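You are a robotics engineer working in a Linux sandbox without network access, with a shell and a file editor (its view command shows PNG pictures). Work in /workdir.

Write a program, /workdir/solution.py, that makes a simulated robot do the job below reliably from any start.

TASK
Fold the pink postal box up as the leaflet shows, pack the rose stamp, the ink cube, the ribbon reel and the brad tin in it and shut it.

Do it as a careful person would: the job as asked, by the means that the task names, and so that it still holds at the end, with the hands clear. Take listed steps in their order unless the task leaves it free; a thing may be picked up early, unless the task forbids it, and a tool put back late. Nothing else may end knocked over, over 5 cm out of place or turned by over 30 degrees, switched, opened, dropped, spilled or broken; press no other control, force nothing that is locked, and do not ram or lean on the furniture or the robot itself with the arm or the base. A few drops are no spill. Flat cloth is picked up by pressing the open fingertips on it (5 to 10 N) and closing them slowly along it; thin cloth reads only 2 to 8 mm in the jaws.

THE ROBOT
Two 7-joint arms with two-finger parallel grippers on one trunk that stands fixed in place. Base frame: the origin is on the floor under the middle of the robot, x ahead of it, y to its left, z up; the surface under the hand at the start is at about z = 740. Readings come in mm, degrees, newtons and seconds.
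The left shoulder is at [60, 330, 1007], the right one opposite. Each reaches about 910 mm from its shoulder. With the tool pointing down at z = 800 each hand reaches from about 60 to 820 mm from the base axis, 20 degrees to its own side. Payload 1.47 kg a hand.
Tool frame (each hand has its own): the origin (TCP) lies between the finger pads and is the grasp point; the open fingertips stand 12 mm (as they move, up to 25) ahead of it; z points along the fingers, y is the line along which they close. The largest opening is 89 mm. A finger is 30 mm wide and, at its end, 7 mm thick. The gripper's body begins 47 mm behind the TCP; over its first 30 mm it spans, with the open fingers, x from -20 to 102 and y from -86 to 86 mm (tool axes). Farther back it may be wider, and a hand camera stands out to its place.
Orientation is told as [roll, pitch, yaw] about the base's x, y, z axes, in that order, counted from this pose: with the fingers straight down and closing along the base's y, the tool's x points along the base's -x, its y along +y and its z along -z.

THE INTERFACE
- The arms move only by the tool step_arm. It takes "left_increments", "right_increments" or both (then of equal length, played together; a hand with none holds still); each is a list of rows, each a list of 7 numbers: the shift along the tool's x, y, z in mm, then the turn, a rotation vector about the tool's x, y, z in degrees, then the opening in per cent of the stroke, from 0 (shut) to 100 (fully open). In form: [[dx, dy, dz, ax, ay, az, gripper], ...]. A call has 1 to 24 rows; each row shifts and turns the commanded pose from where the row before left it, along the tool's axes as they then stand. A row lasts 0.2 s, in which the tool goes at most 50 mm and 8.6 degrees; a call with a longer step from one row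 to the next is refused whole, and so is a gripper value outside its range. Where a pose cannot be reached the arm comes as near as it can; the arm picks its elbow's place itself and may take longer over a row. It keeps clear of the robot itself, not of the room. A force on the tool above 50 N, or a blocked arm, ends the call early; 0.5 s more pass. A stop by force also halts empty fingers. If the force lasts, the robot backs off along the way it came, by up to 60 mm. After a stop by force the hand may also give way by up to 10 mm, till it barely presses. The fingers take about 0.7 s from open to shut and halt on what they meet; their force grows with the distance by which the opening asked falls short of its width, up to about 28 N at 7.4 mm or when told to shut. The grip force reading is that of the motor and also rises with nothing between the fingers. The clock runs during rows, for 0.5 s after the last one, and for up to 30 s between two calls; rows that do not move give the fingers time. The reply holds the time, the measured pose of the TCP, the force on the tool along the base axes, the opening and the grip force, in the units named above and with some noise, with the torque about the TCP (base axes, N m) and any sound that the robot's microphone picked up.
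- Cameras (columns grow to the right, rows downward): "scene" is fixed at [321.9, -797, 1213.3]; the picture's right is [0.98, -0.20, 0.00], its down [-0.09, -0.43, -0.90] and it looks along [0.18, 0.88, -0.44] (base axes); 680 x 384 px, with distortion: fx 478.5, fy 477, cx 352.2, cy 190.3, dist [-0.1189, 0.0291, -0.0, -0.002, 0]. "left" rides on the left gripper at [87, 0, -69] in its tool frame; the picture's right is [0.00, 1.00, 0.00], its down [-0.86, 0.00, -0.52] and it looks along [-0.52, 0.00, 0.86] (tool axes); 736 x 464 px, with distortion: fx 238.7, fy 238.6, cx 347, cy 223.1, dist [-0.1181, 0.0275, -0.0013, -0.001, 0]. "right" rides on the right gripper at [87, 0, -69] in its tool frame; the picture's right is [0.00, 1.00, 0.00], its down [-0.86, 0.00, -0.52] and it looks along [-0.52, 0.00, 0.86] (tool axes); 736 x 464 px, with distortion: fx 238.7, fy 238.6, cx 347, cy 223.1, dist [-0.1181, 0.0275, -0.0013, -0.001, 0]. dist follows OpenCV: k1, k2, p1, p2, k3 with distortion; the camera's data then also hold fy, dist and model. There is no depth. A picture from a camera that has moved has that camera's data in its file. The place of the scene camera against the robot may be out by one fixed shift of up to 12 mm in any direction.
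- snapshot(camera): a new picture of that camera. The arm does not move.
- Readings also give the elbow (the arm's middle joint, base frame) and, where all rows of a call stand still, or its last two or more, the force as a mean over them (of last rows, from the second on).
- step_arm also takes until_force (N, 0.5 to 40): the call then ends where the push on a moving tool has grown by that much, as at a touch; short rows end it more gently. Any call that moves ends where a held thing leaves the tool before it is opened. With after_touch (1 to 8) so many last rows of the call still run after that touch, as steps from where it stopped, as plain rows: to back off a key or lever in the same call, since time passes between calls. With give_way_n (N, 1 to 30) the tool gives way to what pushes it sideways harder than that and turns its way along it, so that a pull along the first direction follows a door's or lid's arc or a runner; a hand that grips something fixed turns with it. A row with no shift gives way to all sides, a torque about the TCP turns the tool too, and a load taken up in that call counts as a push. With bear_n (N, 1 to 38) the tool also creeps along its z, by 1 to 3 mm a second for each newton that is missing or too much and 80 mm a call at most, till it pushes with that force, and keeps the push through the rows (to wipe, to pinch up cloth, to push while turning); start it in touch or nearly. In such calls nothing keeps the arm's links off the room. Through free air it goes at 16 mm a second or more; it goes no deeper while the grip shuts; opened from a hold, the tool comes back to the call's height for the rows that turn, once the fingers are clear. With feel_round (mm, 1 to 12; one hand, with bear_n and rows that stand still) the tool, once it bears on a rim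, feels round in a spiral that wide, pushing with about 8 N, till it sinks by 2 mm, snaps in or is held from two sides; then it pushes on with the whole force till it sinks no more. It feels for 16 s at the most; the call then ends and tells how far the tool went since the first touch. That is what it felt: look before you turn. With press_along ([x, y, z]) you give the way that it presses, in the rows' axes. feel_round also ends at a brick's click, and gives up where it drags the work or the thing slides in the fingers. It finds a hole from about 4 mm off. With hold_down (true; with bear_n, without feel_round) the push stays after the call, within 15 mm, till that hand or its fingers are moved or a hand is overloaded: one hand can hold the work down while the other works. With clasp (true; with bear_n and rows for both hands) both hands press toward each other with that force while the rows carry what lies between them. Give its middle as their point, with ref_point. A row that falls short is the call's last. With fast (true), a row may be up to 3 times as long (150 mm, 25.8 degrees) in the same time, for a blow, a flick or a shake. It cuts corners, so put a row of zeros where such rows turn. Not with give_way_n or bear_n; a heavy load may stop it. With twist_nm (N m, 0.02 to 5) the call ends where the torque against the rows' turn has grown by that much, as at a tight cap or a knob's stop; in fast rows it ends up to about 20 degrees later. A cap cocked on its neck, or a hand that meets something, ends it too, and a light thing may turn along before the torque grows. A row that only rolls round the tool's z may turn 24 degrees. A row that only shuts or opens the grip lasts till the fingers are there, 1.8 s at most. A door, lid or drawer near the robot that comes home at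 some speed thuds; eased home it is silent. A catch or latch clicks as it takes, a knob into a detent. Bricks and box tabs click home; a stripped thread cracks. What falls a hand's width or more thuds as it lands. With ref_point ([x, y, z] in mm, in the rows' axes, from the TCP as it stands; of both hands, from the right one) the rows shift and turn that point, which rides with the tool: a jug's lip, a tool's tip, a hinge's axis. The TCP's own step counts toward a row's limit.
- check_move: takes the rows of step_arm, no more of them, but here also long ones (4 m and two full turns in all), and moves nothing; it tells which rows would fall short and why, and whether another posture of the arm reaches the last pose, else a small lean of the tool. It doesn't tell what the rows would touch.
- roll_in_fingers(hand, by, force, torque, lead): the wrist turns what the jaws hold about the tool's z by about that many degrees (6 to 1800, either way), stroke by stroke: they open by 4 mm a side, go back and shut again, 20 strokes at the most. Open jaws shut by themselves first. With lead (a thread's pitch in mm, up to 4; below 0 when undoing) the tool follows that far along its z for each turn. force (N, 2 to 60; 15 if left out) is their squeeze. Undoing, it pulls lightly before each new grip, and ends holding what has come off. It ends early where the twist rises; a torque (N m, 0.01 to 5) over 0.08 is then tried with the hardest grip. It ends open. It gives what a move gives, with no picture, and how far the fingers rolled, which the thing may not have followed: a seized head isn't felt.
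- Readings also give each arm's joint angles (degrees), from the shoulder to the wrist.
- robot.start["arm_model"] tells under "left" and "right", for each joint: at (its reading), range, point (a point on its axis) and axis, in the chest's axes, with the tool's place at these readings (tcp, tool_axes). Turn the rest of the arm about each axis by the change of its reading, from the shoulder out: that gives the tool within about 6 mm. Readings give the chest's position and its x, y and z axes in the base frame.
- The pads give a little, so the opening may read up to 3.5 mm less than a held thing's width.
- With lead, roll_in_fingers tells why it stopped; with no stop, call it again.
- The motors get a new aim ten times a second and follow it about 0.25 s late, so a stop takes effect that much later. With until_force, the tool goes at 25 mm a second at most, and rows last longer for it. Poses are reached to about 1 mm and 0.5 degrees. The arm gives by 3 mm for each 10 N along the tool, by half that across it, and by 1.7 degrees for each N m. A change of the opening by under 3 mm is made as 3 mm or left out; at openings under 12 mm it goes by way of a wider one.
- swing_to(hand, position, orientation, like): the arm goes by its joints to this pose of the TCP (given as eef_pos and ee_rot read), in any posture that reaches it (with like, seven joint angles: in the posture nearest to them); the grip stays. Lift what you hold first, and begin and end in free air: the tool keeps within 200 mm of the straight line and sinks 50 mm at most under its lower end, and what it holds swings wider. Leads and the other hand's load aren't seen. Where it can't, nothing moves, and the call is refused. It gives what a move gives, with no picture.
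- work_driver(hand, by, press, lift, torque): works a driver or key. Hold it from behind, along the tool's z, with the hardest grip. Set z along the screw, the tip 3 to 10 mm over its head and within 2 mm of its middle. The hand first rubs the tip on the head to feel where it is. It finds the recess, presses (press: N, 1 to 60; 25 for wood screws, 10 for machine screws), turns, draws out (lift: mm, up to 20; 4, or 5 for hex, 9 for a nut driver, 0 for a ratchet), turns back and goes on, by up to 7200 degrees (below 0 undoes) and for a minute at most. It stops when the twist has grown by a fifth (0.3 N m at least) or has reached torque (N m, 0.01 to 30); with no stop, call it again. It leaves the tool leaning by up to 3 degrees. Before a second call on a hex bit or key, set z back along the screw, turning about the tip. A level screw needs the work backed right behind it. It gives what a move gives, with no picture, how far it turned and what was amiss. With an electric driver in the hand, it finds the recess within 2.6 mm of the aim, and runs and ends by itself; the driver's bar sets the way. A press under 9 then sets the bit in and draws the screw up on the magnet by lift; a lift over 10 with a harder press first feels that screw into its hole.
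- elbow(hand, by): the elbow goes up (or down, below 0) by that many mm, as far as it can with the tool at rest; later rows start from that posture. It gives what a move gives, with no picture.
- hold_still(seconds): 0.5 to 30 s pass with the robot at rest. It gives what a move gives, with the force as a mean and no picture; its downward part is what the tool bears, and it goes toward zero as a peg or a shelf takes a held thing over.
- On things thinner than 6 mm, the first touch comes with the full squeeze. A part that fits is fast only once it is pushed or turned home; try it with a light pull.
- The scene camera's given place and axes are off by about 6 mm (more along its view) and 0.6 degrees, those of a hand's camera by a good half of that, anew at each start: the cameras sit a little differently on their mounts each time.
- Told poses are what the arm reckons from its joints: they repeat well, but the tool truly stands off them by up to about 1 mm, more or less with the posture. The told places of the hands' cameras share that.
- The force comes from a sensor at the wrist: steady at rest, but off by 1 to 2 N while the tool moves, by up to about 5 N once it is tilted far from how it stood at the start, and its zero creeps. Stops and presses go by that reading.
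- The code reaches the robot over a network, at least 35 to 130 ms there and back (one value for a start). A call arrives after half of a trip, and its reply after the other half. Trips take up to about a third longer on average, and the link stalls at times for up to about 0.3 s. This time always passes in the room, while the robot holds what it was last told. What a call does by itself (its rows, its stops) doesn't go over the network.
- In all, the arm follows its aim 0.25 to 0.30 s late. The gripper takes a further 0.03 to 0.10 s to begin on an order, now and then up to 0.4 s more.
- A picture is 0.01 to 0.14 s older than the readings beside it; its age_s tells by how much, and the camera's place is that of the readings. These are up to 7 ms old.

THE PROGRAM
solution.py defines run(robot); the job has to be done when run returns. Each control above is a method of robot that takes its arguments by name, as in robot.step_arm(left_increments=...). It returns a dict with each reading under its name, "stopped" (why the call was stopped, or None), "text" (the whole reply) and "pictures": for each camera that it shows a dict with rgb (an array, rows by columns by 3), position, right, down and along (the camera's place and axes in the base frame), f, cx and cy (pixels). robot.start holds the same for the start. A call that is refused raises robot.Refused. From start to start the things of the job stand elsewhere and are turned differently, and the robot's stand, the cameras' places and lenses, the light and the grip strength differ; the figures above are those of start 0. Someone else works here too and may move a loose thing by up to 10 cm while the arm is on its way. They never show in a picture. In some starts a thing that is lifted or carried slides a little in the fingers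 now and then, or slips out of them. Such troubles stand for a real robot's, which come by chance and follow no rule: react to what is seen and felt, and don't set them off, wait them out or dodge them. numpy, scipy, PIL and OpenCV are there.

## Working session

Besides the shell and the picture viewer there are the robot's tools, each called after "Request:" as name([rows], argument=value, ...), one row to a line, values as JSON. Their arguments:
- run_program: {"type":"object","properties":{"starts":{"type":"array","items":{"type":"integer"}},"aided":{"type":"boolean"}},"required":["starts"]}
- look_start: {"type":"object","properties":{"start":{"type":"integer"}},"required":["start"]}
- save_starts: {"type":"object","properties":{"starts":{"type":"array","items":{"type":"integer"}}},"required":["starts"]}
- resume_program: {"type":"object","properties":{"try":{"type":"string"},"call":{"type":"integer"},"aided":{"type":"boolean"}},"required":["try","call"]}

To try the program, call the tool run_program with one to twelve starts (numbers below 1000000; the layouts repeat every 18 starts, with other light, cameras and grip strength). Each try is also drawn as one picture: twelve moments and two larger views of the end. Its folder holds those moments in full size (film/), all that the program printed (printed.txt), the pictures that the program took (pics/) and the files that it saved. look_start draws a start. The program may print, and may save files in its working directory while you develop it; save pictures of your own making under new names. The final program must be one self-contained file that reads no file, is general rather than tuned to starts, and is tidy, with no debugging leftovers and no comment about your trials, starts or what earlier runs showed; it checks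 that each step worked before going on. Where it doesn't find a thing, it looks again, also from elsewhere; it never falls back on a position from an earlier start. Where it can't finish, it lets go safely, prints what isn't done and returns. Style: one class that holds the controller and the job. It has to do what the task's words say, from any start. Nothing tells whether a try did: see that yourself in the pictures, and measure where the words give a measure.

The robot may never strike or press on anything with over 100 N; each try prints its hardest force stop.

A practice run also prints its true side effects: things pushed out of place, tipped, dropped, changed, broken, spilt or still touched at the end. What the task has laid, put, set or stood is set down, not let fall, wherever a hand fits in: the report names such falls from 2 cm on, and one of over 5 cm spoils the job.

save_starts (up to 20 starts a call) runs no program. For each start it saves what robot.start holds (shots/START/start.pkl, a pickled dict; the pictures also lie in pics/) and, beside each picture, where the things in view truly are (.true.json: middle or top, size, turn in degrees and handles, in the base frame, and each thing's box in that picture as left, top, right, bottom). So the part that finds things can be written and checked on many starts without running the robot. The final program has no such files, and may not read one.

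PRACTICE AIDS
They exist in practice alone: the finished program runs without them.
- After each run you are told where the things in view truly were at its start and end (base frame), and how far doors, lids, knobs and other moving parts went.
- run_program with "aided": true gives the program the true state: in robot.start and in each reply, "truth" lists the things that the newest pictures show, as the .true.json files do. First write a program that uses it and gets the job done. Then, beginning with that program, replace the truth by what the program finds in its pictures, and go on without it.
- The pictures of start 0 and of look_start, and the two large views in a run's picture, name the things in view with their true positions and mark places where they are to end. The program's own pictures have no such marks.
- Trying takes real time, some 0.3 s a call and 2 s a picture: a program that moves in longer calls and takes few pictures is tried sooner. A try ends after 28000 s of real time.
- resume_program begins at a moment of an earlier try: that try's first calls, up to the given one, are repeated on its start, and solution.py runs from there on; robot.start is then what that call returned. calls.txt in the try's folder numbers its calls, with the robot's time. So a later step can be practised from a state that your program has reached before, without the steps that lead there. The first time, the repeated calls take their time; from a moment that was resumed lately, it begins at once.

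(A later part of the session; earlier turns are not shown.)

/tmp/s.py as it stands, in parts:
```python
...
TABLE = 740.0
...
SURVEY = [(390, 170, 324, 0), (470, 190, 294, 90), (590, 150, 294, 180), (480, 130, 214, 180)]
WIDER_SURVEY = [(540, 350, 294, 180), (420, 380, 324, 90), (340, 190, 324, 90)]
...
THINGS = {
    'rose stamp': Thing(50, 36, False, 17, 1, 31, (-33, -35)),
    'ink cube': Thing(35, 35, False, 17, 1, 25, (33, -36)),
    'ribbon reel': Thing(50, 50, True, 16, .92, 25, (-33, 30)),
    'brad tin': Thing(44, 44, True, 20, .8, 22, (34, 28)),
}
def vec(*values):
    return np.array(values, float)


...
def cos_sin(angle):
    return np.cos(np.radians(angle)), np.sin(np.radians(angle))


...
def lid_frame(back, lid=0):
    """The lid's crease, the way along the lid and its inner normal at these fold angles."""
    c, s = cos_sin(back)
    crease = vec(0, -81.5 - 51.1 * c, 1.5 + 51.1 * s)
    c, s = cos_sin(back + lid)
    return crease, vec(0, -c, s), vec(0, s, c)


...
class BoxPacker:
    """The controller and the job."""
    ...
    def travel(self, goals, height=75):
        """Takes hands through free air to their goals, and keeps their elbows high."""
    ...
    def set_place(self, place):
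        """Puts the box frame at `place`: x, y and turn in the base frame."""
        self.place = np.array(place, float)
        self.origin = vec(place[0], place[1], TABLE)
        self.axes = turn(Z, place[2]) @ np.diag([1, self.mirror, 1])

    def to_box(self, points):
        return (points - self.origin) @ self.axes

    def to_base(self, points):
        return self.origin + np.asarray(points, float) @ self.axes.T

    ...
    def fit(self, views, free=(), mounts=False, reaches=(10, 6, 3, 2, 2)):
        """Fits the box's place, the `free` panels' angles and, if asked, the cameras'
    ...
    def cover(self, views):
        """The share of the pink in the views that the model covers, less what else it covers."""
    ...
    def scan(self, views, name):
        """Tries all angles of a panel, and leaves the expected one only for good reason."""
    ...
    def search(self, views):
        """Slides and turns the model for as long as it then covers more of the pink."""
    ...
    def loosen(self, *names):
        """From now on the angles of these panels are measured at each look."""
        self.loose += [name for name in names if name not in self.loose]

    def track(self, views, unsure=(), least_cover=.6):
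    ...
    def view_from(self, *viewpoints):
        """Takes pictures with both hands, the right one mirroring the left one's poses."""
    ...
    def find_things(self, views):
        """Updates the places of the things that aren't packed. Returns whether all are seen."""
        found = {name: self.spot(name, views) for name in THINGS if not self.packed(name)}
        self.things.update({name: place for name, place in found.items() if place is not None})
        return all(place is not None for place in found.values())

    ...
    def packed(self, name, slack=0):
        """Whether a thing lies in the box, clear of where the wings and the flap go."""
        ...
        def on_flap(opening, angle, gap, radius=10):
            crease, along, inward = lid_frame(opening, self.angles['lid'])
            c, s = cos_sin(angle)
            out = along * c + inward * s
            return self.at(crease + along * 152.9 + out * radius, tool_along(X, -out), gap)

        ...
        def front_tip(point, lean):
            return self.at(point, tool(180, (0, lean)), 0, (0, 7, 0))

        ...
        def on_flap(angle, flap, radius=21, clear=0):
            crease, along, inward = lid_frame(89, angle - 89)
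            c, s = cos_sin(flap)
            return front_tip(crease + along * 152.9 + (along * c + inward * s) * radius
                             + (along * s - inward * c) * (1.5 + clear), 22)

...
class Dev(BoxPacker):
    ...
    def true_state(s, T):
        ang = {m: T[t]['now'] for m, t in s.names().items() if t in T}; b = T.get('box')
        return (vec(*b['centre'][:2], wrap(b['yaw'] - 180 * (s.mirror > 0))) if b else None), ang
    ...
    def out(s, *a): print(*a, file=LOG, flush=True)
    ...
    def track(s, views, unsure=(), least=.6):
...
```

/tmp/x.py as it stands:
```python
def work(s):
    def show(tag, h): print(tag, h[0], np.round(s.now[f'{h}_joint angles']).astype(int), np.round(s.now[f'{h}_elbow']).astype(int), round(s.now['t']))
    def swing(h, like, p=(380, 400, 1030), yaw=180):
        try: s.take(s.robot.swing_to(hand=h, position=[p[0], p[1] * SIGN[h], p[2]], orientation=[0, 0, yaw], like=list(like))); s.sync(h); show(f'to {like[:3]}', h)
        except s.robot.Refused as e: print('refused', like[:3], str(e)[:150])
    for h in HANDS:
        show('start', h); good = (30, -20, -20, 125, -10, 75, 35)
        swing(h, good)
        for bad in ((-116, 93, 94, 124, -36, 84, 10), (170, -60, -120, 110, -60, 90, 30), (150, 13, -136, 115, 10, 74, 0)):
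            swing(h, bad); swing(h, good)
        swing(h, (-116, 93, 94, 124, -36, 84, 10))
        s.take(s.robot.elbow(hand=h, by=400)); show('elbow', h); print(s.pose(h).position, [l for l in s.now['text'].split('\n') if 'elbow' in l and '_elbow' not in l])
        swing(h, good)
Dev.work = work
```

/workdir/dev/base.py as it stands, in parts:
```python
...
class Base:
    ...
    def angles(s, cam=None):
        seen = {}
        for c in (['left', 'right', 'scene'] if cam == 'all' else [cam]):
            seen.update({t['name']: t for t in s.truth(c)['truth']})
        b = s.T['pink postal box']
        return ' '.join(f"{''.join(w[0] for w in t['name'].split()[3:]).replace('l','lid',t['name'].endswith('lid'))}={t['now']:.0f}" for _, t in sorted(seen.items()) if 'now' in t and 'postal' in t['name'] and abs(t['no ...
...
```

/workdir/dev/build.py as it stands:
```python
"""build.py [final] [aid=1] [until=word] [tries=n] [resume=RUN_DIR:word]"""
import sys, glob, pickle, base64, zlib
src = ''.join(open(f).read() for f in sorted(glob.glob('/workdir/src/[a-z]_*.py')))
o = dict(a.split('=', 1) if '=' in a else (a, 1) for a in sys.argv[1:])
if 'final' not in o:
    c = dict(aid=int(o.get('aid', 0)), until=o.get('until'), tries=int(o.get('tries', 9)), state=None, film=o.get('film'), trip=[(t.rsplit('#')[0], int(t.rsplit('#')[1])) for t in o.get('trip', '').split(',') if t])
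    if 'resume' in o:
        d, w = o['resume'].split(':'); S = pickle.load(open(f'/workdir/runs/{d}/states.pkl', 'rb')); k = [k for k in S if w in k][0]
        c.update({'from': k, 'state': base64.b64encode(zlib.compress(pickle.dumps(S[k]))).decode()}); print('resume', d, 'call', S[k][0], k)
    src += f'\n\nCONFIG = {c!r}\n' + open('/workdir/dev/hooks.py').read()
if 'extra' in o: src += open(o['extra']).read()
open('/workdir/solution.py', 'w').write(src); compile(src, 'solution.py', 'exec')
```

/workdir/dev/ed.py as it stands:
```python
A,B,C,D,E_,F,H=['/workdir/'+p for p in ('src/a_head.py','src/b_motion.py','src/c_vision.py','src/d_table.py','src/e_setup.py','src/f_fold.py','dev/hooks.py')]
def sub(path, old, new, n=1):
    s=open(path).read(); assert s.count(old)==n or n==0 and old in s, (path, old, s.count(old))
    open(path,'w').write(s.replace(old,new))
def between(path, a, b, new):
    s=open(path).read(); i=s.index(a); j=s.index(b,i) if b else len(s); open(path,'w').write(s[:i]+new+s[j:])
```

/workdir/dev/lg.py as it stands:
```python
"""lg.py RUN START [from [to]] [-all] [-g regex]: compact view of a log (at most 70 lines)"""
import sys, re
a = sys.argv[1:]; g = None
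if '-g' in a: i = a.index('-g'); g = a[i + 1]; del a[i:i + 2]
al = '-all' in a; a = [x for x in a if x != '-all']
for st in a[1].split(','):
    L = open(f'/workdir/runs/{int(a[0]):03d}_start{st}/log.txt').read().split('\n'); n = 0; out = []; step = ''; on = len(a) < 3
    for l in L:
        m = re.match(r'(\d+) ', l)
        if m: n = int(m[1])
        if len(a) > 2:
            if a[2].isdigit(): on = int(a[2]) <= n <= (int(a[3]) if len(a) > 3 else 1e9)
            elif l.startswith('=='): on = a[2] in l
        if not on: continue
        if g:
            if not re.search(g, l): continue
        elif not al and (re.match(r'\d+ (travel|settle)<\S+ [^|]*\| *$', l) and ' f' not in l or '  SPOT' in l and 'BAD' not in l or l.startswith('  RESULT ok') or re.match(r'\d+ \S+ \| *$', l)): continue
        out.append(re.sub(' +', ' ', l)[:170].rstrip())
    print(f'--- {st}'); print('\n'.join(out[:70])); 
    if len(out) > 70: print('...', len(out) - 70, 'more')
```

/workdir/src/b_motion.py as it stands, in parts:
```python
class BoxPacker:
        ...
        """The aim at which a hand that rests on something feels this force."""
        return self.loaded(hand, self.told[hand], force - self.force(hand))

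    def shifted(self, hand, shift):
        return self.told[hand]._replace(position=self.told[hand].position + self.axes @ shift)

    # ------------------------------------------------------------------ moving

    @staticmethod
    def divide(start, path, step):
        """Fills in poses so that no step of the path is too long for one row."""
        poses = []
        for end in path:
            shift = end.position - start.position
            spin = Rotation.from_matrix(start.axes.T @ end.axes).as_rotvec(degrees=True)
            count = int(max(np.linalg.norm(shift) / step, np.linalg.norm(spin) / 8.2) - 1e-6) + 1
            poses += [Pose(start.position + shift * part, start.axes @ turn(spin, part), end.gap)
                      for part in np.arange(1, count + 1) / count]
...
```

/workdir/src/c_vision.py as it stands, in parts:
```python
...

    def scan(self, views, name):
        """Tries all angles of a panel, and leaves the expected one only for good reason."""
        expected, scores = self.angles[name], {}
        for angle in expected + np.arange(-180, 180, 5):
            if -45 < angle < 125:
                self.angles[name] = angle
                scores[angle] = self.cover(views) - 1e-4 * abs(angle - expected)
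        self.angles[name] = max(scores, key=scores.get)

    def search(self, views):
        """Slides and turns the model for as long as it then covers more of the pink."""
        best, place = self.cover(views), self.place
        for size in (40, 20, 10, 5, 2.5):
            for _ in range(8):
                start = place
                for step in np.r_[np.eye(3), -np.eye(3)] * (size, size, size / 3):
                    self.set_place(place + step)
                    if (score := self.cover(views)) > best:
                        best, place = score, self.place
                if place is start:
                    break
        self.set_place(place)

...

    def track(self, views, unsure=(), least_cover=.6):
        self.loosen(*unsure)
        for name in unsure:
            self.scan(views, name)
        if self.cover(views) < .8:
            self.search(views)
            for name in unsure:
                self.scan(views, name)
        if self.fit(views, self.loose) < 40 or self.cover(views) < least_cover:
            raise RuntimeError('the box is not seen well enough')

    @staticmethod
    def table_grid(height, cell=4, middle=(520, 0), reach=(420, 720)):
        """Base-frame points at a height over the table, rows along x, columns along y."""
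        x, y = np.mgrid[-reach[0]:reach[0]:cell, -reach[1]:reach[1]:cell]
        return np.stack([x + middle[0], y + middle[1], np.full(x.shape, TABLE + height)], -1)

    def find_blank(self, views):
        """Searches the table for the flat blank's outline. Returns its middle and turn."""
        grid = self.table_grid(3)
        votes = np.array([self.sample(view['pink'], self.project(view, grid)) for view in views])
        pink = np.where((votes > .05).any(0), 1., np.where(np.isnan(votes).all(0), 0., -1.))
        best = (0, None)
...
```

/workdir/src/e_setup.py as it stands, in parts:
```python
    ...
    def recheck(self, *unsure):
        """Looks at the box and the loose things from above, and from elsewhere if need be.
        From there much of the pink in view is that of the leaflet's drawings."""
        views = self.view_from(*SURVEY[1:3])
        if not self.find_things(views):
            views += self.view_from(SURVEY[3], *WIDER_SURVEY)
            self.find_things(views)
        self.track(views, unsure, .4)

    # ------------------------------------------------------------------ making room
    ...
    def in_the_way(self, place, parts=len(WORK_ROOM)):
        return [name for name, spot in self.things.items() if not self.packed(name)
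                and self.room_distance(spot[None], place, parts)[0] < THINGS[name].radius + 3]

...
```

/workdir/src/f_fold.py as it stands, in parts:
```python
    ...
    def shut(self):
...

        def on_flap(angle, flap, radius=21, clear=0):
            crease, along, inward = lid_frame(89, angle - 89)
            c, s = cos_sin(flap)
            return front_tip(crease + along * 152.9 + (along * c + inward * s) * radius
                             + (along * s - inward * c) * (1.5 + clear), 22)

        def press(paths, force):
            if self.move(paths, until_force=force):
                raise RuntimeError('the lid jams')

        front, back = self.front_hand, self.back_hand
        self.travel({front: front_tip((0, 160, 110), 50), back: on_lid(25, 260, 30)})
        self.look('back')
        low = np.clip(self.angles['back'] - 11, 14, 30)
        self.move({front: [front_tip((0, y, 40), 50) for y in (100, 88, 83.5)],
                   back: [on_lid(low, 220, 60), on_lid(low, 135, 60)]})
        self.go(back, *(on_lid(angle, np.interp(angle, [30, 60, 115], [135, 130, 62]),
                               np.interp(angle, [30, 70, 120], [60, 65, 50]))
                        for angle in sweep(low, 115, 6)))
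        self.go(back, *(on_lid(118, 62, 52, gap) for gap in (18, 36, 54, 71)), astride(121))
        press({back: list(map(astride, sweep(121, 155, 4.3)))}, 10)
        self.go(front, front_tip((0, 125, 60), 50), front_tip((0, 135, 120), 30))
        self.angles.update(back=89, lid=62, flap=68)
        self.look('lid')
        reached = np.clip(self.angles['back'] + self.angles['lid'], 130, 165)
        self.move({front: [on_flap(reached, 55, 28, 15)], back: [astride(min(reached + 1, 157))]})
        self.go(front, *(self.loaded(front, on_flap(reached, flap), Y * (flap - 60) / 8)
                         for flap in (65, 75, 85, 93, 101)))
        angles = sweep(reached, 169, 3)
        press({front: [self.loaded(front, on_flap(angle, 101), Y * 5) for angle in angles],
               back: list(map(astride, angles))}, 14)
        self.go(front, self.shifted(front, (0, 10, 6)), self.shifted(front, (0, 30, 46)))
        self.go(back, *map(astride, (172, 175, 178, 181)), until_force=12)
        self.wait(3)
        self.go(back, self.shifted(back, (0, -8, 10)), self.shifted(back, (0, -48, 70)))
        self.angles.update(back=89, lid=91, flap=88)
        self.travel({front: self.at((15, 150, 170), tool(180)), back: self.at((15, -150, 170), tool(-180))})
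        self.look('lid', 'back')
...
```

Request:
resume_program(try="085_start113", call=404, aided=true)

```text
start 113: the program ran to its end; ended at 684 s after 22 calls; force stops 0; side effects: none; picture: runs/087_start113/film.png
truly, at the start (base frame, mm): pink postal box middle [452.0, 7.0, 741.0], turned -178.0 degrees; rose stamp middle [657.0, 87.0, 750.0], turned -90.0 degrees; pink postal box inside top [453.0, 6.0, 743.0], turned -178.0 degrees; ink cube middle [667.0, -120.0, 750.0], turned -166.0 degrees; ribbon reel middle [646.0, -192.0, 750.0], turned -149.0 degrees; brad tin middle [603.0, -330.0, 750.0], turned -7.0 degrees; pink postal box lid middle [461.0, -202.0, 741.0], turned to 0.0 degrees (shut 90.0, open 0.0); pink postal box lid flap middle [465.0, -299.0, 741.0], turned to 0.0 degrees (shut 90.0, open 0.0); pink postal box left lid wing middle [557.0, -201.0, 741.0], turned to 0.0 degrees (shut 90.0, open 0.0); pink postal box right lid wing middle [364.0, -209.0, 741.0], turned to 0.0 degrees (shut 90.0, open 0.0); pink postal box wall top middle [447.0, 143.0, 741.0], turned to -0.0 degrees (shut 90.0, open 0.0); pink postal box back wall middle [457.0, -100.0, 741.0], turned to -0.0 degrees (shut 90.0, open 0.0); pink postal box inner wall middle [446.0, 172.0, 741.0], turned to -0.0 degrees (shut 90.0, open 0.0); pink postal box front wall middle [448.0, 114.0, 741.0], turned to -0.0 degrees (shut 90.0, open 0.0); pink postal box right front ear middle [341.0, 110.0, 741.0], turned to -0.0 degrees (shut 90.0, open 0.0); pink postal box left back ear middle [564.0, -95.0, 741.0], turned to 0.0 degrees (shut 90.0, open 0.0)
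truly, at the end (base frame, mm): pink postal box middle [421.0, 17.0, 741.0], turned 177.0 degrees; rose stamp middle [384.0, -19.0, 753.0], turned -93.0 degrees; pink postal box inside top [421.0, 16.0, 743.0], turned 177.0 degrees; ink cube middle [452.0, -24.0, 753.0], turned 177.0 degrees; ribbon reel middle [385.0, 51.0, 753.0], turned 43.0 degrees; brad tin middle [456.0, 47.0, 753.0], turned -10.0 degrees; pink postal box lid flap middle [416.0, -74.0, 941.0], turned to 65.1 degrees (shut 90.0, open 0.0); pink postal box lid middle [414.0, -95.0, 857.0], turned to 42.2 degrees (shut 90.0, open 0.0); pink postal box left lid wing middle [492.0, -80.0, 860.0], turned to 92.5 degrees (shut 90.0, open 0.0); pink postal box right lid wing middle [340.0, -71.0, 860.0], turned to 92.8 degrees (shut 90.0, open 0.0); pink postal box wall top middle [425.0, 96.0, 793.0], turned to 89.2 degrees (shut 90.0, open 0.0); pink postal box front wall middle [425.0, 99.0, 767.0], turned to 89.4 degrees (shut 90.0, open 0.0); pink postal box inner wall middle [425.0, 92.0, 767.0], turned to 90.0 degrees (shut 90.0, open 0.0); pink postal box back wall middle [415.0, -81.0, 761.0], turned to 49.4 degrees (shut 90.0, open 0.0); pink postal box left back ear middle [469.0, -64.0, 766.0], turned to 89.6 degrees (shut 90.0, open 0.0); pink postal box right back ear middle [364.0, -58.0, 766.0], turned to 90.0 degrees (shut 90.0, open 0.0)
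truly, parts that move: pink postal box lid turns from 90 (shut) to 0 (open) degrees: 0 at the start, -3.8 to 76.2 on the way, 42.2 at the end; pink postal box lid flap turns from 90 (shut) to 0 (open) degrees: 0 at the start, -48.7 to 113.9 on the way, 65.1 at the end; pink postal box left lid wing turns from 90 (shut) to 0 (open) degrees: 0 at the start, 0 to 155.8 on the way, 92.5 at the end; pink postal box right lid wing turns from 90 (shut) to 0 (open) degrees: 0 at the start, 0 to 156 on the way, 92.8 at the end; pink postal box wall top turns from 90 (shut) to 0 (open) degrees: -0 at the start, -0 to 94.9 on the way, 89.2 at the end; pink postal box back wall turns from 90 (shut) to 0 (open) degrees: -0 at the start, -1.5 to 90.5 on the way, 49.4 at the end; pink postal box inner wall turns from 90 (shut) to 0 (open) degrees: -0 at the start, -0 to 138.6 on the way, 90 at the end; pink postal box front wall turns from 90 (shut) to 0 (open) degrees: -0 at the start, -0.2 to 90.6 on the way, 89.4 at the end
shut the lid [404-426] ['no']
end 426 calls 684 s fw89 wt89 iw90 bw49 lid42 fl65 N91 Nw93 Nbe90 Nfe90 F91 Fw92 Fbe90 Ffe90
```

Request:
resume_program(try="085_start118", call=411, aided=true)

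```text
start 118: the program ran to its end; ended at 698 s after 22 calls; force stops 0; side effects: none; picture: runs/088_start118/film.png
truly, at the start (base frame, mm): pink postal box middle [385.0, -8.0, 741.0], turned 162.0 degrees; rose stamp middle [630.0, 85.0, 750.0], turned 173.0 degrees; pink postal box inside top [385.0, -9.0, 743.0], turned 162.0 degrees; ink cube middle [618.0, 10.0, 750.0], turned 97.0 degrees; ribbon reel middle [620.0, -51.0, 750.0], turned -3.0 degrees; brad tin middle [607.0, -281.0, 750.0], turned -19.0 degrees; pink postal box wall top middle [428.0, 122.0, 741.0], turned to -0.0 degrees (shut 90.0, open 0.0); pink postal box inner wall middle [437.0, 149.0, 741.0], turned to -0.0 degrees (shut 90.0, open 0.0); pink postal box front wall middle [419.0, 94.0, 741.0], turned to -0.0 degrees (shut 90.0, open 0.0); pink postal box left front ear middle [521.0, 61.0, 741.0], turned to -0.0 degrees (shut 90.0, open 0.0); pink postal box left lid wing middle [411.0, -240.0, 741.0], turned to 0.0 degrees (shut 90.0, open 0.0); pink postal box right front ear middle [317.0, 128.0, 741.0], turned to -0.0 degrees (shut 90.0, open 0.0); pink postal box left side middle [487.0, -41.0, 741.0], turned to -0.0 degrees (shut 90.0, open 0.0); pink postal box left back ear middle [454.0, -142.0, 741.0], turned to 0.0 degrees (shut 90.0, open 0.0); pink postal box right side middle [284.0, 26.0, 741.0], turned to -0.0 degrees (shut 90.0, open 0.0); pink postal box lid middle [320.0, -206.0, 741.0], turned to -0.0 degrees (shut 90.0, open 0.0)
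truly, at the end (base frame, mm): pink postal box middle [407.0, 11.0, 741.0], turned 177.0 degrees; rose stamp middle [368.0, -28.0, 753.0], turned -153.0 degrees; pink postal box inside top [406.0, 9.0, 743.0], turned 177.0 degrees; ink cube middle [438.0, -33.0, 753.0], turned 87.0 degrees; ribbon reel middle [372.0, 40.0, 753.0], turned 90.0 degrees; brad tin middle [440.0, 34.0, 753.0], turned -23.0 degrees; pink postal box lid flap middle [401.0, -79.0, 941.0], turned to 64.4 degrees (shut 90.0, open 0.0); pink postal box lid middle [400.0, -101.0, 857.0], turned to 43.2 degrees (shut 90.0, open 0.0); pink postal box left lid wing middle [477.0, -86.0, 859.0], turned to 92.0 degrees (shut 90.0, open 0.0); pink postal box right lid wing middle [325.0, -77.0, 859.0], turned to 92.4 degrees (shut 90.0, open 0.0); pink postal box wall top middle [411.0, 89.0, 793.0], turned to 88.1 degrees (shut 90.0, open 0.0); pink postal box front wall middle [411.0, 92.0, 767.0], turned to 89.5 degrees (shut 90.0, open 0.0); pink postal box inner wall middle [411.0, 85.0, 768.0], turned to 91.1 degrees (shut 90.0, open 0.0); pink postal box back wall middle [401.0, -88.0, 761.0], turned to 49.2 degrees (shut 90.0, open 0.0); pink postal box left back ear middle [454.0, -71.0, 766.0], turned to 89.9 degrees (shut 90.0, open 0.0); pink postal box right back ear middle [350.0, -64.0, 766.0], turned to 90.0 degrees (shut 90.0, open 0.0)
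truly, parts that move: pink postal box wall top turns from 90 (shut) to 0 (open) degrees: -0 at the start, -0 to 94.4 on the way, 88.1 at the end; pink postal box inner wall turns from 90 (shut) to 0 (open) degrees: -0 at the start, -0 to 139 on the way, 91.1 at the end; pink postal box front wall turns from 90 (shut) to 0 (open) degrees: -0 at the start, -0.2 to 90.5 on the way, 89.5 at the end; pink postal box left front ear turns from 90 (shut) to 0 (open) degrees: -0 at the start, -74.7 to 155.8 on the way, 89.6 at the end; pink postal box left lid wing turns from 90 (shut) to 0 (open) degrees: 0 at the start, -0.2 to 155.5 on the way, 92 at the end; pink postal box right front ear turns from 90 (shut) to 0 (open) degrees: -0 at the start, -71.9 to 158.1 on the way, 89.6 at the end; pink postal box left side turns from 90 (shut) to 0 (open) degrees: -0 at the start, -0 to 159.8 on the way, 91.3 at the end; pink postal box left back ear turns from 90 (shut) to 0 (open) degrees: 0 at the start, -74.7 to 156.7 on the way, 89.9 at the end
shut the lid [411-433] ['no']
end 433 calls 697 s fw90 wt88 iw91 bw49 lid43 fl64 N91 Nw92 Nbe90 Nfe90 F91 Fw92 Fbe90 Ffe90
```

```bash
cd /workdir; for a in "86 110" "87 113" "88 118"; do python3 dev/lg.py $a -all | cut -c1-220; done; for s in 3 6 9 38; do python3 dev/lg.py 84 $s shut | cut -c1-200 | sed -n 7,14p; done
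```

```text
--- 110
== shut the lid call 419
420 travel<shut:1394 F-0.2,164.8,104.5 K-0.2,-370.5,128.2 | fw90 wt90 iw89 fl65 Nw93.3 Nfe90 F91 Fw92.1 Ffe90 @438,4,-2,0
421 travel<shut:1394 |
 LOOK 423 cover 0.93 cpu 0.4 err [2. 0.3 0.2] bw30
424 shut:1397 F-0.2,87.9,34.6 K-0.3,-261.0,53.5 |
425 shut:1399 K1.0,-62.8,103.4 f0,-1,2 | bw90 lid21 Fbe91
426 shut:1402 F-0.1,88.8,34.9 f0,2,0 K0.3,-74.0,71.1 f0,-2,-0 g82 | lid28 Nbe90 @438,5,-2,2 z744
427 press:1390 K0.3,-54.4,59.1 f-0,-2,1 g76 | lid63 @438,5,-2,0
428 shut:1404 F0.1,139.9,116.2 K0.4,-53.9,59.3 g75 | lid61 N91 @438,14,-2,0
 LOOK 430 cover 0.94 cpu 0.4 err [ 1.1 -0.7 0.5] lid62(+1)
431 shut:1408 F-0.2,89.9,125.1 | lid59 @437,22,-1,0
432 shut:1409 F0.2,65.4,104.5 f0,4,1 K0.5,-55.1,60.0 f0,-2,3 g76 | bw84 lid68 fl94 @437,15,-2,0
433 press:1390 F0.4,76.4,58.6 f0,7,0 K0.2,-53.7,50.8 f-1,-6,2 g74 | bw87 lid84 Fbe90 @437,11,-2,0
434 shut:1414 F-0.1,103.0,104.4 K-0.1,-50.5,50.8 g72 | Nw92.2 Fw91.1 @437,16,-1,0 STOP in row 2 (right hand): the held thing left the tool; the commanded pose
435 shut:1414 |
436 shut:1415 K-0.4,-50.1,45.0 g69 | lid94
437 wait<shut:1416 |
438 shut:1417 K0.4,-98.4,114.7 g69 | fl86
439 park:399 K-49.3,-414.7,264.7 |
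440 unwind:391 |
 UNWIND right [31.0, -37.1, -33.2]
441 travel<shut:1419 F14.9,149.3,170.1 K14.2,-150.3,169.6 |
442 travel<shut:1419 |
 LOOK 444 cover 0.93 cpu 0.7 err [ 0. -0.3 -0.1] bw88(+1) lid88(-6)
 RESULT ok

--- 113
== shut the lid call 404
405 travel<shut:1394 F0.0,164.6,104.6 K-0.4,-371.0,127.5 | fw90 wt90 iw90 fl65 Nw93.2 Nfe90 F91 Ffe90 @418,1,-2,0
406 travel<shut:1394 |
 LOOK 408 cover 0.93 cpu 0.4 err [-0.8 -1.4 -1.1] bw39 lid-13(-12) Nw99(+6)
409 shut:1397 F-0.6,87.6,34.5 K0.3,-250.5,80.5 | Fw92.9
410 shut:1399 K0.6,-62.7,105.1 f-0,-2,2 | bw90 lid20 Nbe91
411 shut:1402 F-0.1,88.5,34.6 f0,2,0 K1.1,-74.2,73.3 f-0,-3,1 g82 | lid26 Fbe90
412 press:1390 K1.2,-53.7,62.1 f1,-2,1 g75 | lid60
413 shut:1404 F-0.0,142.0,115.7 K1.1,-53.7,61.5 g75 | N91 @418,7,-3,0
 LOOK 415 cover 0.91 cpu 0.4 err [-0.4 -0.4 0.2] lid60(+1) fl61(-3) Nw99(+6)
416 shut:1408 F-0.4,88.9,130.4 | lid57 @418,13,-3,0
417 shut:1409 F0.7,63.2,108.3 f-1,3,1 K1.7,-55.2,63.2 f0,-2,2 g75 | bw84 lid65 fl97 @419,11,-3,0
418 press:1390 F2.4,76.9,61.4 f-1,8,8 K1.8,-52.6,57.5 f-4,-9,10 g74 | bw88 lid76 fl93 Nbe90 @419,5,-3,0
419 shut:1414 F-0.4,102.9,104.1 K3.0,-49.0,57.0 f-1,-2,6 g72 | bw90 lid74 fl94 @420,8,-3,0
420 shut:1415 K2.9,-46.8,60.5 g76 | lid73 fl86 @421,17,-3,0 STOP touch
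421 wait<shut:1416 K3.5,-46.2,58.7 g69 | lid75 fl65
422 shut:1417 K3.5,-95.2,127.5 g69 | bw63 lid50
423 travel<shut:1419 F15.0,149.7,169.5 K15.6,-151.1,169.5 | bw49 lid42
424 travel<shut:1419 |
 LOOK 426 cover 0.90 cpu 0.7 err [-1.4 -0.1 -0.1] bw84(+35) lid-8(-50) fl82(+16) Nw101(+8)
 RESULT no

--- 118
== shut the lid call 411
412 travel<shut:1394 F0.1,164.7,104.3 K-0.2,-370.0,128.1 | fw90 wt89 iw91 fl64 N91 Nw93.1 Nfe90 F91 Ffe90 @406,1,-2,0
413 travel<shut:1394 |
 LOOK 415 cover 0.93 cpu 0.4 err [ 1.3 -1.2 -1.4] bw39 lid-16(-16) Nw102(+9)
416 shut:1397 F2.5,94.3,35.2 f0,11,2 K3.7,-259.3,85.9 f-0,-15,7 | fl70 Fw92.6 @410,9,-3,1
417 shut:1399 F-0.3,87.3,35.3 K1.6,-61.5,104.4 | bw86 lid30 Fbe90 @407,0,-2,0
418 shut:1402 K1.8,-73.8,72.3 g82 | bw90 Nbe90
419 press:1390 K1.4,-53.1,60.6 f-1,-2,1 g75 | lid63 fl64
420 shut:1404 F-0.3,141.3,116.2 K1.4,-53.5,60.7 g75 |
 LOOK 422 cover 0.93 cpu 0.5 err [-0.2 0.2 -0.2] lid62(-1) fl68(+4) Nw102(+9)
423 shut:1408 F-0.7,89.9,125.4 | lid61 @406,3,-3,0
424 shut:1409 F0.1,64.9,104.8 f-1,2,-0 K1.7,-54.9,61.8 f-1,-2,1 g76 | bw85 lid67 fl92
425 press:1390 F2.2,76.7,62.4 f-1,7,8 K2.2,-52.4,56.7 f-1,-6,7 g75 | lid78 @406,0,-4,0
426 shut:1414 F-0.3,102.9,105.2 K2.4,-50.2,57.3 f-1,-2,7 g73 | bw89 lid75 Nw92.5 Fw92.0
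427 shut:1415 K3.2,-46.0,58.2 g68 | bw90 fl65 @406,7,-3,0 STOP touch
428 wait<shut:1416 | @407,10,-3,0
429 shut:1417 K3.4,-93.0,127.4 g68 | bw64 lid51
430 travel<shut:1419 F15.5,150.7,170.5 f-2,-2,-2 K14.6,-149.4,169.1 | bw49 lid43
431 travel<shut:1419 |
 LOOK 433 cover 0.90 cpu 0.9 err [-0.8 -0.6 -0.3] bw84(+34) lid-3(-47) fl89(+25) Nw105(+13)
 RESULT no

498 press:1380 K-1.1,-53.0,60.8 f-0,-2,1 g74 | lid62 @402,-46,5,0
499 shut:1394 F-0.0,141.3,115.8 K-1.1,-52.7,60.9 g74 | @402,-51,5,0
 LOOK 501 cover 0.95 cpu 0.4 err [-0.1 -0.7 0. ] lid61(+1)
502 shut:1398 F0.5,90.5,125.7 K-1.0,-54.2,62.2 g74 | lid58 @402,-57,5,0
503 shut:1399 F-0.1,65.4,104.8 f0,3,1 K-1.4,-54.0,62.4 f-0,-2,1 g74 | bw84 lid66 fl96
504 press:1380 F0.1,75.8,58.5 f-1,5,1 K-1.3,-51.4,52.9 f-0,-5,1 g71 | bw86 lid82 fl106 Nbe90 @401,-52,5,0
505 shut:1404 F-0.3,103.7,104.4 K-1.3,-49.1,53.3 g70 | fl92 Nw91.0 Fw92.4 @401,-55,5,0
506 shut:1405 K-1.3,-49.0,46.1 g68 | lid93 fl87
469 press:1380 K-0.4,-53.7,60.5 f-0,-2,1 g74 | lid62 @439,7,-2,0
470 shut:1394 F-0.3,141.3,116.3 K-0.5,-53.5,60.5 f0,-0,2 g74 | @438,11,-2,0
 LOOK 472 cover 0.94 cpu 0.4 err [-0.8 -0.6 -0.4] bw88(-3) lid64(+3) fl62(-3)
473 shut:1398 F-0.7,90.7,125.5 K-0.5,-54.7,60.9 f0,-0,2 g77 | lid58 @438,18,-2,0
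474 shut:1399 F-0.0,65.0,104.3 f1,4,1 K0.2,-54.4,61.9 f-0,-2,3 g76 | bw84 lid67 fl95 Nbe89 @439,13,-2,0
475 press:1380 F0.1,76.4,58.9 f-0,4,0 K-0.5,-53.4,51.5 f0,-3,1 g72 | bw87 lid83 @439,9,-2,0 STOP in row 6 (right hand): the held thing left the tool; the commanded pose
476 press:1380 F0.5,75.2,58.4 f-0,7,1 K-0.4,-53.1,51.6 f0,-7,0 g72 | fl101
477 shut:1404 F-0.6,102.8,104.3 K0.3,-49.8,52.1 g71 | fl92 Nw92.0 Fw92.4 @439,14,-2,0
454 shut:1392 F0.5,87.8,34.5 f-0,2,0 K-0.5,-73.8,72.8 f0,-2,0 g82 | lid27
455 press:1380 K-0.2,-53.3,60.7 f1,-2,1 g74 | lid62
456 shut:1394 F0.3,141.3,116.3 K-0.4,-53.2,60.7 g74 | @435,5,-2,0
 LOOK 458 cover 0.91 cpu 0.5 err [-0. -0.1 -0.3] lid63(+2)
459 shut:1398 F0.9,91.0,124.7 K-0.2,-54.7,62.4 g77 | lid57 @434,12,-2,0
460 shut:1399 F0.9,64.7,103.6 f0,4,0 K-0.2,-54.5,63.3 f-1,-2,3 g75 | bw84 lid66 fl99 @434,9,-2,0
461 press:1380 F0.5,74.3,58.3 f-0,5,0 K-0.5,-52.0,53.2 f-0,-4,2 g71 | bw86 lid81 fl108 @434,6,-2,0
462 shut:1404 F-0.3,102.5,104.9 K-0.5,-50.3,53.5 f-0,-2,2 g71 | fl93 Nw92.3 Fw92.0 @434,9,-1,0
417 press:1380 K-0.2,-55.0,59.4 f-0,-2,1 g75 | lid62
418 shut:1394 F0.2,141.4,115.6 K-0.1,-54.6,59.5 f0,-0,2 g75 | @437,12,-2,0
 LOOK 420 cover 0.95 cpu 0.5 err [-1. 0.2 -0.7] lid63(+3)
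421 shut:1398 F0.4,90.7,125.6 | lid59 @435,19,-3,0
422 shut:1399 F0.2,64.9,104.0 f-1,4,1 K0.2,-55.5,61.5 f1,-2,2 g76 | bw84 lid67 fl96 @435,16,-3,0
423 press:1380 F0.2,75.0,58.0 f0,4,1 K-0.1,-52.6,52.0 f-1,-3,1 g73 | bw86 lid82 fl97 Nbe90 @435,11,-3,0
424 shut:1404 F-0.8,103.2,104.5 K0.4,-51.3,52.3 f-1,-1,2 g72 | fl92 Nw92.4 Fw91.6 @436,16,-3,0 STOP in row 2 (right hand): the held thing left the tool; the commanded pos
426 shut:1405 K-0.1,-49.7,46.1 f-2,0,2 g70 | lid93 fl87
```

```bash
cd /workdir
cd dev; cat ed.py; python3 - <<'E'
from ed import *
between(C, "    def scan(self, views, name):", "    def search(self, views):", '''    def scan(self, views, *names):
        """Tries all angles of these panels, and leaves the expected ones only for good reason."""
        expected, scores = vec(*(self.angles[name] for name in names)), {}
        for change in product(range(-180, 180, 5 * len(names)), repeat=len(names)):
            if (abs(expected + change - 40) < 85).all():
                self.angles.update(zip(names, expected + change))
                scores[change] = self.cover(views) - 1e-4 * np.abs(change).sum()
        self.angles.update(zip(names, expected + max(scores, key=scores.get)))

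''')
between(C, "    def track(self, views, unsure=(), least_cover=.6):", "    @staticmethod\n    def table_grid", '''    def track(self, views, unsure=(), least_cover=.6):
        """Brings the model up to date from the views. What lies in the box goes with it."""
        def scan_unsure():
            if 'back' in unsure and 'lid' in unsure:
                self.scan(views, 'back', 'lid')
            for name in unsure:
                self.scan(views, name)

        contents = {name: (self.to_box(vec(x, y, TABLE)), yaw - self.place[2])
                    for name, (x, y, yaw) in self.things.items() if self.packed(name, 30)}
        self.loosen(*unsure)
        scan_unsure()
        if self.cover(views) < .8:
            self.search(views)
            scan_unsure()
        agreeing = self.fit(views, self.loose)
        for name, (point, yaw) in contents.items():
            self.things[name] = vec(*self.to_base(point)[:2], yaw + self.place[2])
        if agreeing < 40 or self.cover(views) < least_cover:
            raise RuntimeError('the box is not seen well enough')

''')
sub(E_, '''        views = self.view_from(*SURVEY[1:3])
        if not self.find_things(views):
            views += self.view_from(SURVEY[3], *WIDER_SURVEY)
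            self.find_things(views)
        self.track(views, unsure, .4)
''', '''        views = self.view_from(*SURVEY[1:3])
        self.track(views, unsure, .4)
        if not self.find_things(views):
            self.find_things(views + self.view_from(SURVEY[3], *WIDER_SURVEY))
''')
sub(E_, "for name, spot in self.things.items() if not self.packed(name)\n", "for name, spot in self.things.items() if not self.packed(name, 30)\n")
sub(F, '''        def on_flap(angle, flap, radius=21, clear=0):''', '''        def on_flap(angle, flap, radius=18, clear=0):''')
sub(F, "(1.5 + clear), 22)", "(1.5 + clear), 32)")
sub(F, '''        front, back = self.front_hand, self.back_hand
        self.travel({front: front_tip((0, 160, 110), 50)''', '''        if not all(map(self.pack, THINGS)):
            return False
        front, back = self.front_hand, self.back_hand
        self.travel({front: front_tip((0, 160, 110), 50)''')
sub(F, "np.clip(self.angles['back'] - 11, 14, 30)", "np.clip(self.angles['back'] + .73 * self.angles['lid'] - 11, 14, 30)")
sub(F, '''Y * (flap - 60) / 8)
                         for flap in (65, 75, 85, 93, 101)))''', '''Y * (flap - 60) / 8)
                         for flap in (65, 76, 87, 98, 108)))''')
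sub(F, "on_flap(angle, 101), Y * 5)", "on_flap(angle, 111), Y * 6)")
E
cat > /workdir/dev/x_fine.py <<'E'

move0 = BoxPacker.move
def move1(s, paths, step=45, **o):
    if o.get('until_force') == 14:
        for i in range(len(paths[s.front_hand])):
            if move0(s, {h: [p[i]] for h, p in paths.items()}, step, **o): return True
            T = s.true_state(s.robot.truth)[1]; bw, lid, fl = T['back'], T['lid'], T['flap']; c, a, n = lid_frame(bw, lid); cs, sn = cos_sin(fl)
            s.out('    tip', (c + 152.9 * a + (a * cs + n * sn) * 43.4 + 1.5 * (a * sn - n * cs))[1:], 'total', round(bw + lid, 1), 'fl', fl)
        return False
    return move0(s, paths, step, **o)
Dev.move = move1
E
cd ..; cat dev/x_states.py dev/x_fine.py > /tmp/x.py; python3 dev/build.py tries=1 extra=/tmp/x.py
```

```text
A,B,C,D,E_,F,H=['/workdir/'+p for p in ('src/a_head.py','src/b_motion.py','src/c_vision.py','src/d_table.py','src/e_setup.py','src/f_fold.py','dev/hooks.py')]
def sub(path, old, new, n=1):
    s=open(path).read(); assert s.count(old)==n or n==0 and old in s, (path, old, s.count(old))
    open(path,'w').write(s.replace(old,new))
def between(path, a, b, new):
    s=open(path).read(); i=s.index(a); j=s.index(b,i) if b else len(s); open(path,'w').write(s[:i]+new+s[j:])
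```

Request:
resume_program(try="085_start113", call=404, aided=true)

```text
start 113: the program ran to its end; ended at 692 s after 30 calls; force stops 0; side effects: none; picture: runs/089_start113/film.png
truly, at the start (base frame, mm): pink postal box middle [452.0, 7.0, 741.0], turned -178.0 degrees; rose stamp middle [657.0, 87.0, 750.0], turned -90.0 degrees; pink postal box inside top [453.0, 6.0, 743.0], turned -178.0 degrees; ink cube middle [667.0, -120.0, 750.0], turned -166.0 degrees; ribbon reel middle [646.0, -192.0, 750.0], turned -149.0 degrees; brad tin middle [603.0, -330.0, 750.0], turned -7.0 degrees; pink postal box lid middle [461.0, -202.0, 741.0], turned to 0.0 degrees (shut 90.0, open 0.0); pink postal box lid flap middle [465.0, -299.0, 741.0], turned to 0.0 degrees (shut 90.0, open 0.0); pink postal box left lid wing middle [557.0, -201.0, 741.0], turned to 0.0 degrees (shut 90.0, open 0.0); pink postal box right lid wing middle [364.0, -209.0, 741.0], turned to 0.0 degrees (shut 90.0, open 0.0); pink postal box wall top middle [447.0, 143.0, 741.0], turned to -0.0 degrees (shut 90.0, open 0.0); pink postal box back wall middle [457.0, -100.0, 741.0], turned to -0.0 degrees (shut 90.0, open 0.0); pink postal box inner wall middle [446.0, 172.0, 741.0], turned to -0.0 degrees (shut 90.0, open 0.0); pink postal box front wall middle [448.0, 114.0, 741.0], turned to -0.0 degrees (shut 90.0, open 0.0); pink postal box right front ear middle [341.0, 110.0, 741.0], turned to -0.0 degrees (shut 90.0, open 0.0); pink postal box left back ear middle [564.0, -95.0, 741.0], turned to 0.0 degrees (shut 90.0, open 0.0)
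truly, at the end (base frame, mm): pink postal box middle [417.0, 11.0, 741.0], turned 177.0 degrees; pink postal box wall top middle [421.0, 90.0, 793.0], turned to 89.3 degrees (shut 90.0, open 0.0); pink postal box front wall middle [421.0, 93.0, 767.0], turned to 89.4 degrees (shut 90.0, open 0.0); pink postal box lid flap middle [420.0, 81.0, 771.0], turned to 87.0 degrees (shut 90.0, open 0.0); pink postal box back wall middle [413.0, -71.0, 767.0], turned to 87.5 degrees (shut 90.0, open 0.0); pink postal box inner wall middle [420.0, 86.0, 767.0], turned to 89.9 degrees (shut 90.0, open 0.0); pink postal box lid middle [416.0, 4.0, 792.0], turned to 92.7 degrees (shut 90.0, open 0.0); pink postal box left lid wing middle [493.0, 3.0, 772.0], turned to 92.1 degrees (shut 90.0, open 0.0); pink postal box left side middle [497.0, 7.0, 767.0], turned to 91.3 degrees (shut 90.0, open 0.0); pink postal box right lid wing middle [340.0, 11.0, 772.0], turned to 92.4 degrees (shut 90.0, open 0.0); feed table middle [454.0, 330.0, 765.0], turned -90.0 degrees; pink postal box right side middle [336.0, 15.0, 767.0], turned to 91.3 degrees (shut 90.0, open 0.0); crank middle [349.0, 365.0, 750.0], turned 0.0 degrees; bridge plate middle [554.0, 360.0, 755.0], turned -90.0 degrees; feed table middle [454.0, 460.0, 765.0], turned -90.0 degrees; postal box leaflet middle [819.0, -120.0, 873.0], turned -90.0 degrees
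truly, parts that move: pink postal box lid turns from 90 (shut) to 0 (open) degrees: 0 at the start, -0.4 to 92.7 on the way, 92.7 at the end; pink postal box lid flap turns from 90 (shut) to 0 (open) degrees: 0 at the start, 0 to 113.3 on the way, 87 at the end; pink postal box left lid wing turns from 90 (shut) to 0 (open) degrees: 0 at the start, 0 to 92.9 on the way, 92.1 at the end; pink postal box right lid wing turns from 90 (shut) to 0 (open) degrees: 0 at the start, 0 to 93.2 on the way, 92.4 at the end; pink postal box wall top turns from 90 (shut) to 0 (open) degrees: -0 at the start, -0 to 89.7 on the way, 89.3 at the end; pink postal box back wall turns from 90 (shut) to 0 (open) degrees: -0 at the start, -0 to 90.5 on the way, 87.5 at the end; pink postal box inner wall turns from 90 (shut) to 0 (open) degrees: -0 at the start, -0 to 89.9 on the way, 89.9 at the end; pink postal box front wall turns from 90 (shut) to 0 (open) degrees: -0 at the start, -0 to 89.7 on the way, 89.4 at the end
The box is folded, packed and shut.
end 434 calls 692 s fw89 wt89 iw90 bw88 lid93 fl87 N91 Nw92 Nbe90 F91 Fw92 Fbe90 Ffe90
```

```bash
cd /workdir; python3 dev/lg.py 89 113 -all | cut -c1-200
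```

```text
--- 113
== shut the lid call 404
405 move1:1642 F-0.2,164.7,104.8 K-0.2,-370.9,127.5 | fw90 wt90 iw90 fl65 N91 Nw93.2 F91 Fw92.9 @418,1,-2,0
406 move1:1642 |
 LOOK 408 cover 0.92 cpu 0.5 err [-0.9 -1.5 -1.2] bw39 lid-13(-12) Nw99(+6)
409 move1:1642 F0.1,87.7,34.4 K0.0,-261.9,52.8 | Ffe90
410 move1:1642 K0.9,-62.7,106.1 f-0,-2,1 | bw90 lid20 Nbe91
411 move1:1642 F0.3,88.3,34.5 f0,2,-0 K1.1,-74.0,74.1 f-0,-3,1 g83 | lid26 Fbe90 @418,1,-3,2 z744
412 move1:1642 K1.4,-54.0,61.6 f-0,-2,1 g74 | lid60 @418,2,-3,0
413 move1:1642 F-0.4,140.7,115.9 | @418,7,-3,0
 LOOK 415 cover 0.92 cpu 0.5 err [-0.6 -0.3 0.1] lid60(+1) Fw96(+3) fl61(-4) Nw99(+6)
416 move1:1642 F-0.3,87.8,129.3 K1.1,-56.1,63.8 g77 | lid54 @418,15,-3,0
417 move1:1642 F-0.2,58.9,109.5 f1,3,1 K1.2,-56.7,64.2 f-0,-3,2 g78 | bw83 lid62 fl110
418 move1:1638 F-0.1,61.4,102.7 f0,3,1 K1.3,-55.5,63.0 f0,-2,2 g75 | lid65 Nbe90 @417,13,-3,0
 tip [53.8 90.4] total 148.4 fl 109.0
419 move1:1638 F-0.5,63.7,94.9 f0,3,1 K0.4,-54.0,62.3 f0,-2,1 g75 | lid68 fl104 @417,10,-3,0
 tip [59.8 82.8] total 151.8 fl 104.4
420 move1:1638 F-0.1,66.9,88.2 f-0,3,1 K0.8,-53.4,61.0 f-0,-2,1 g74 | lid70 fl103 STOP in row 1 (right hand): the held thing left the tool; the commanded pose
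421 move1:1638 F-0.5,65.8,88.5 f0,4,-1 K0.9,-53.2,60.9 f-0,-3,5 g75 | fl105
 tip [61.1 75.8] total 154.5 fl 105.0
422 move1:1638 F-0.7,67.2,81.3 f0,4,-1 K1.2,-52.5,59.5 f-1,-3,5 g75 | bw85 lid72 fl108
 tip [60. 68.] total 157.4 fl 108.4
423 move1:1638 F-0.4,68.3,74.7 f0,5,-1 K1.1,-52.3,58.0 f-1,-4,4 g73 | lid75 fl111 Fw92.2
 tip [58.9 61.1] total 160.1 fl 111.0
424 move1:1638 F-0.3,69.8,67.4 f0,4,-1 K1.0,-51.7,56.5 f-0,-3,5 g73 | lid77
 tip [58.7 54.1] total 162.9 fl 112.1
425 move1:1638 F-0.2,70.4,60.7 f-0,4,-1 K0.9,-51.1,55.0 f-1,-4,4 g73 | lid79 fl113 @417,8,-3,0
 tip [58. 47.4] total 165.6 fl 113.3
426 move1:1642 F-1.4,98.6,106.7 K0.4,-50.5,53.1 f0,-2,2 g72 | bw87 fl93 Nw92.4 @417,10,-3,0 STOP in row 2 (right hand): the held thing left the tool; the commanded pose
427 move1:1642 K0.3,-50.6,53.3 g72 |
428 move1:1642 K0.6,-50.0,45.5 f-0,-0,2 g69 | lid93 fl87
429 wait<shut:1427 |
430 move1:1642 K0.2,-97.0,116.2 g69 |
431 move1:1642 F15.1,150.3,169.9 K15.5,-148.8,170.4 |
432 move1:1642 |
 LOOK 434 cover 0.94 cpu 2.9 err [-1.4 0.2 0.1] bw87(-1) lid89(-4) Fw96(+3) Nw99(+7)
 RESULT ok
```

```bash
cd /workdir/dev; python3 - <<'E'
from ed import *
sub(F, "(65, 76, 87, 98, 108)", "(65, 76, 87, 97, 106)")
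sub(F, "on_flap(angle, 111), Y * 6)", "on_flap(angle, 109), Y * 6)")
E
cat > /workdir/dev/x_err.py <<'E'

look0 = BoxPacker.look
def look1(s, *unsure):
    look0(s, *unsure)
    if unsure == ('lid',):
        LAST['k'] = LAST.get('k', 0) + 1
        d = (4 if s.robot.start['t'] < 675 else (12, -4)[LAST['k'] > 1])
        s.set_place(s.place + (0, d, 0)); s.out('  SHIFTED', d)
Dev.look = look1
E
cd ..; cat dev/x_states.py dev/x_err.py > /tmp/x.py; python3 dev/build.py tries=3 extra=/tmp/x.py
```

```text
(no output)
```

Request:
resume_program(try="085_start118", call=411, aided=true)

```text
start 118: the program ran to its end; ended at 699 s after 23 calls; force stops 0; side effects: none; picture: runs/090_start118/film.png
truly, at the start (base frame, mm): pink postal box middle [385.0, -8.0, 741.0], turned 162.0 degrees; rose stamp middle [630.0, 85.0, 750.0], turned 173.0 degrees; pink postal box inside top [385.0, -9.0, 743.0], turned 162.0 degrees; ink cube middle [618.0, 10.0, 750.0], turned 97.0 degrees; ribbon reel middle [620.0, -51.0, 750.0], turned -3.0 degrees; brad tin middle [607.0, -281.0, 750.0], turned -19.0 degrees; pink postal box wall top middle [428.0, 122.0, 741.0], turned to -0.0 degrees (shut 90.0, open 0.0); pink postal box inner wall middle [437.0, 149.0, 741.0], turned to -0.0 degrees (shut 90.0, open 0.0); pink postal box front wall middle [419.0, 94.0, 741.0], turned to -0.0 degrees (shut 90.0, open 0.0); pink postal box left front ear middle [521.0, 61.0, 741.0], turned to -0.0 degrees (shut 90.0, open 0.0); pink postal box left lid wing middle [411.0, -240.0, 741.0], turned to 0.0 degrees (shut 90.0, open 0.0); pink postal box right front ear middle [317.0, 128.0, 741.0], turned to -0.0 degrees (shut 90.0, open 0.0); pink postal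 box left side middle [487.0, -41.0, 741.0], turned to -0.0 degrees (shut 90.0, open 0.0); pink postal box left back ear middle [454.0, -142.0, 741.0], turned to 0.0 degrees (shut 90.0, open 0.0); pink postal box right side middle [284.0, 26.0, 741.0], turned to -0.0 degrees (shut 90.0, open 0.0); pink postal box lid middle [320.0, -206.0, 741.0], turned to -0.0 degrees (shut 90.0, open 0.0)
truly, at the end (base frame, mm): pink postal box wall top middle [410.0, 95.0, 793.0], turned to 88.4 degrees (shut 90.0, open 0.0); pink postal box front wall middle [410.0, 98.0, 767.0], turned to 89.4 degrees (shut 90.0, open 0.0); pink postal box inner wall middle [410.0, 91.0, 768.0], turned to 90.8 degrees (shut 90.0, open 0.0); pink postal box back wall middle [402.0, -66.0, 767.0], turned to 87.6 degrees (shut 90.0, open 0.0); pink postal box lid flap middle [409.0, 86.0, 769.0], turned to 86.3 degrees (shut 90.0, open 0.0); pink postal box lid middle [406.0, 9.0, 791.0], turned to 93.5 degrees (shut 90.0, open 0.0); pink postal box left lid wing middle [482.0, 9.0, 771.0], turned to 91.9 degrees (shut 90.0, open 0.0); pink postal box left side middle [487.0, 12.0, 767.0], turned to 91.3 degrees (shut 90.0, open 0.0); pink postal box right lid wing middle [330.0, 16.0, 771.0], turned to 92.3 degrees (shut 90.0, open 0.0); pink postal box right side middle [325.0, 20.0, 767.0], turned to 91.3 degrees (shut 90.0, open 0.0); feed table middle [454.0, 430.0, 765.0], turned -90.0 degrees; crank middle [349.0, 465.0, 750.0], turned 0.0 degrees; bridge plate middle [554.0, 460.0, 755.0], turned -90.0 degrees; postal box leaflet middle [798.0, -15.0, 873.0], turned -93.0 degrees; feed table middle [454.0, 560.0, 765.0], turned -90.0 degrees
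truly, parts that move: pink postal box wall top turns from 90 (shut) to 0 (open) degrees: -0 at the start, -0 to 88.6 on the way, 88.4 at the end; pink postal box inner wall turns from 90 (shut) to 0 (open) degrees: -0 at the start, -0 to 90.8 on the way, 90.8 at the end; pink postal box front wall turns from 90 (shut) to 0 (open) degrees: -0 at the start, -0 to 90.2 on the way, 89.4 at the end; pink postal box left front ear turns from 90 (shut) to 0 (open) degrees: -0 at the start, -0 to 90 on the way, 90 at the end; pink postal box left lid wing turns from 90 (shut) to 0 (open) degrees: 0 at the start, 0 to 92.6 on the way, 91.9 at the end; pink postal box right front ear turns from 90 (shut) to 0 (open) degrees: -0 at the start, -0 to -0 on the way, -0 at the end; pink postal box left side turns from 90 (shut) to 0 (open) degrees: -0 at the start, -0 to 91.3 on the way, 91.3 at the end; pink postal box left back ear turns from 90 (shut) to 0 (open) degrees: 0 at the start, 0 to 90.1 on the way, 89.5 at the end
The box is folded, packed and shut.
end 434 calls 698 s fw89 wt88 iw91 bw88 lid94 fl86 N91 Nw92 Nbe90 F91 Fw92 Fbe90 Ffe90
```

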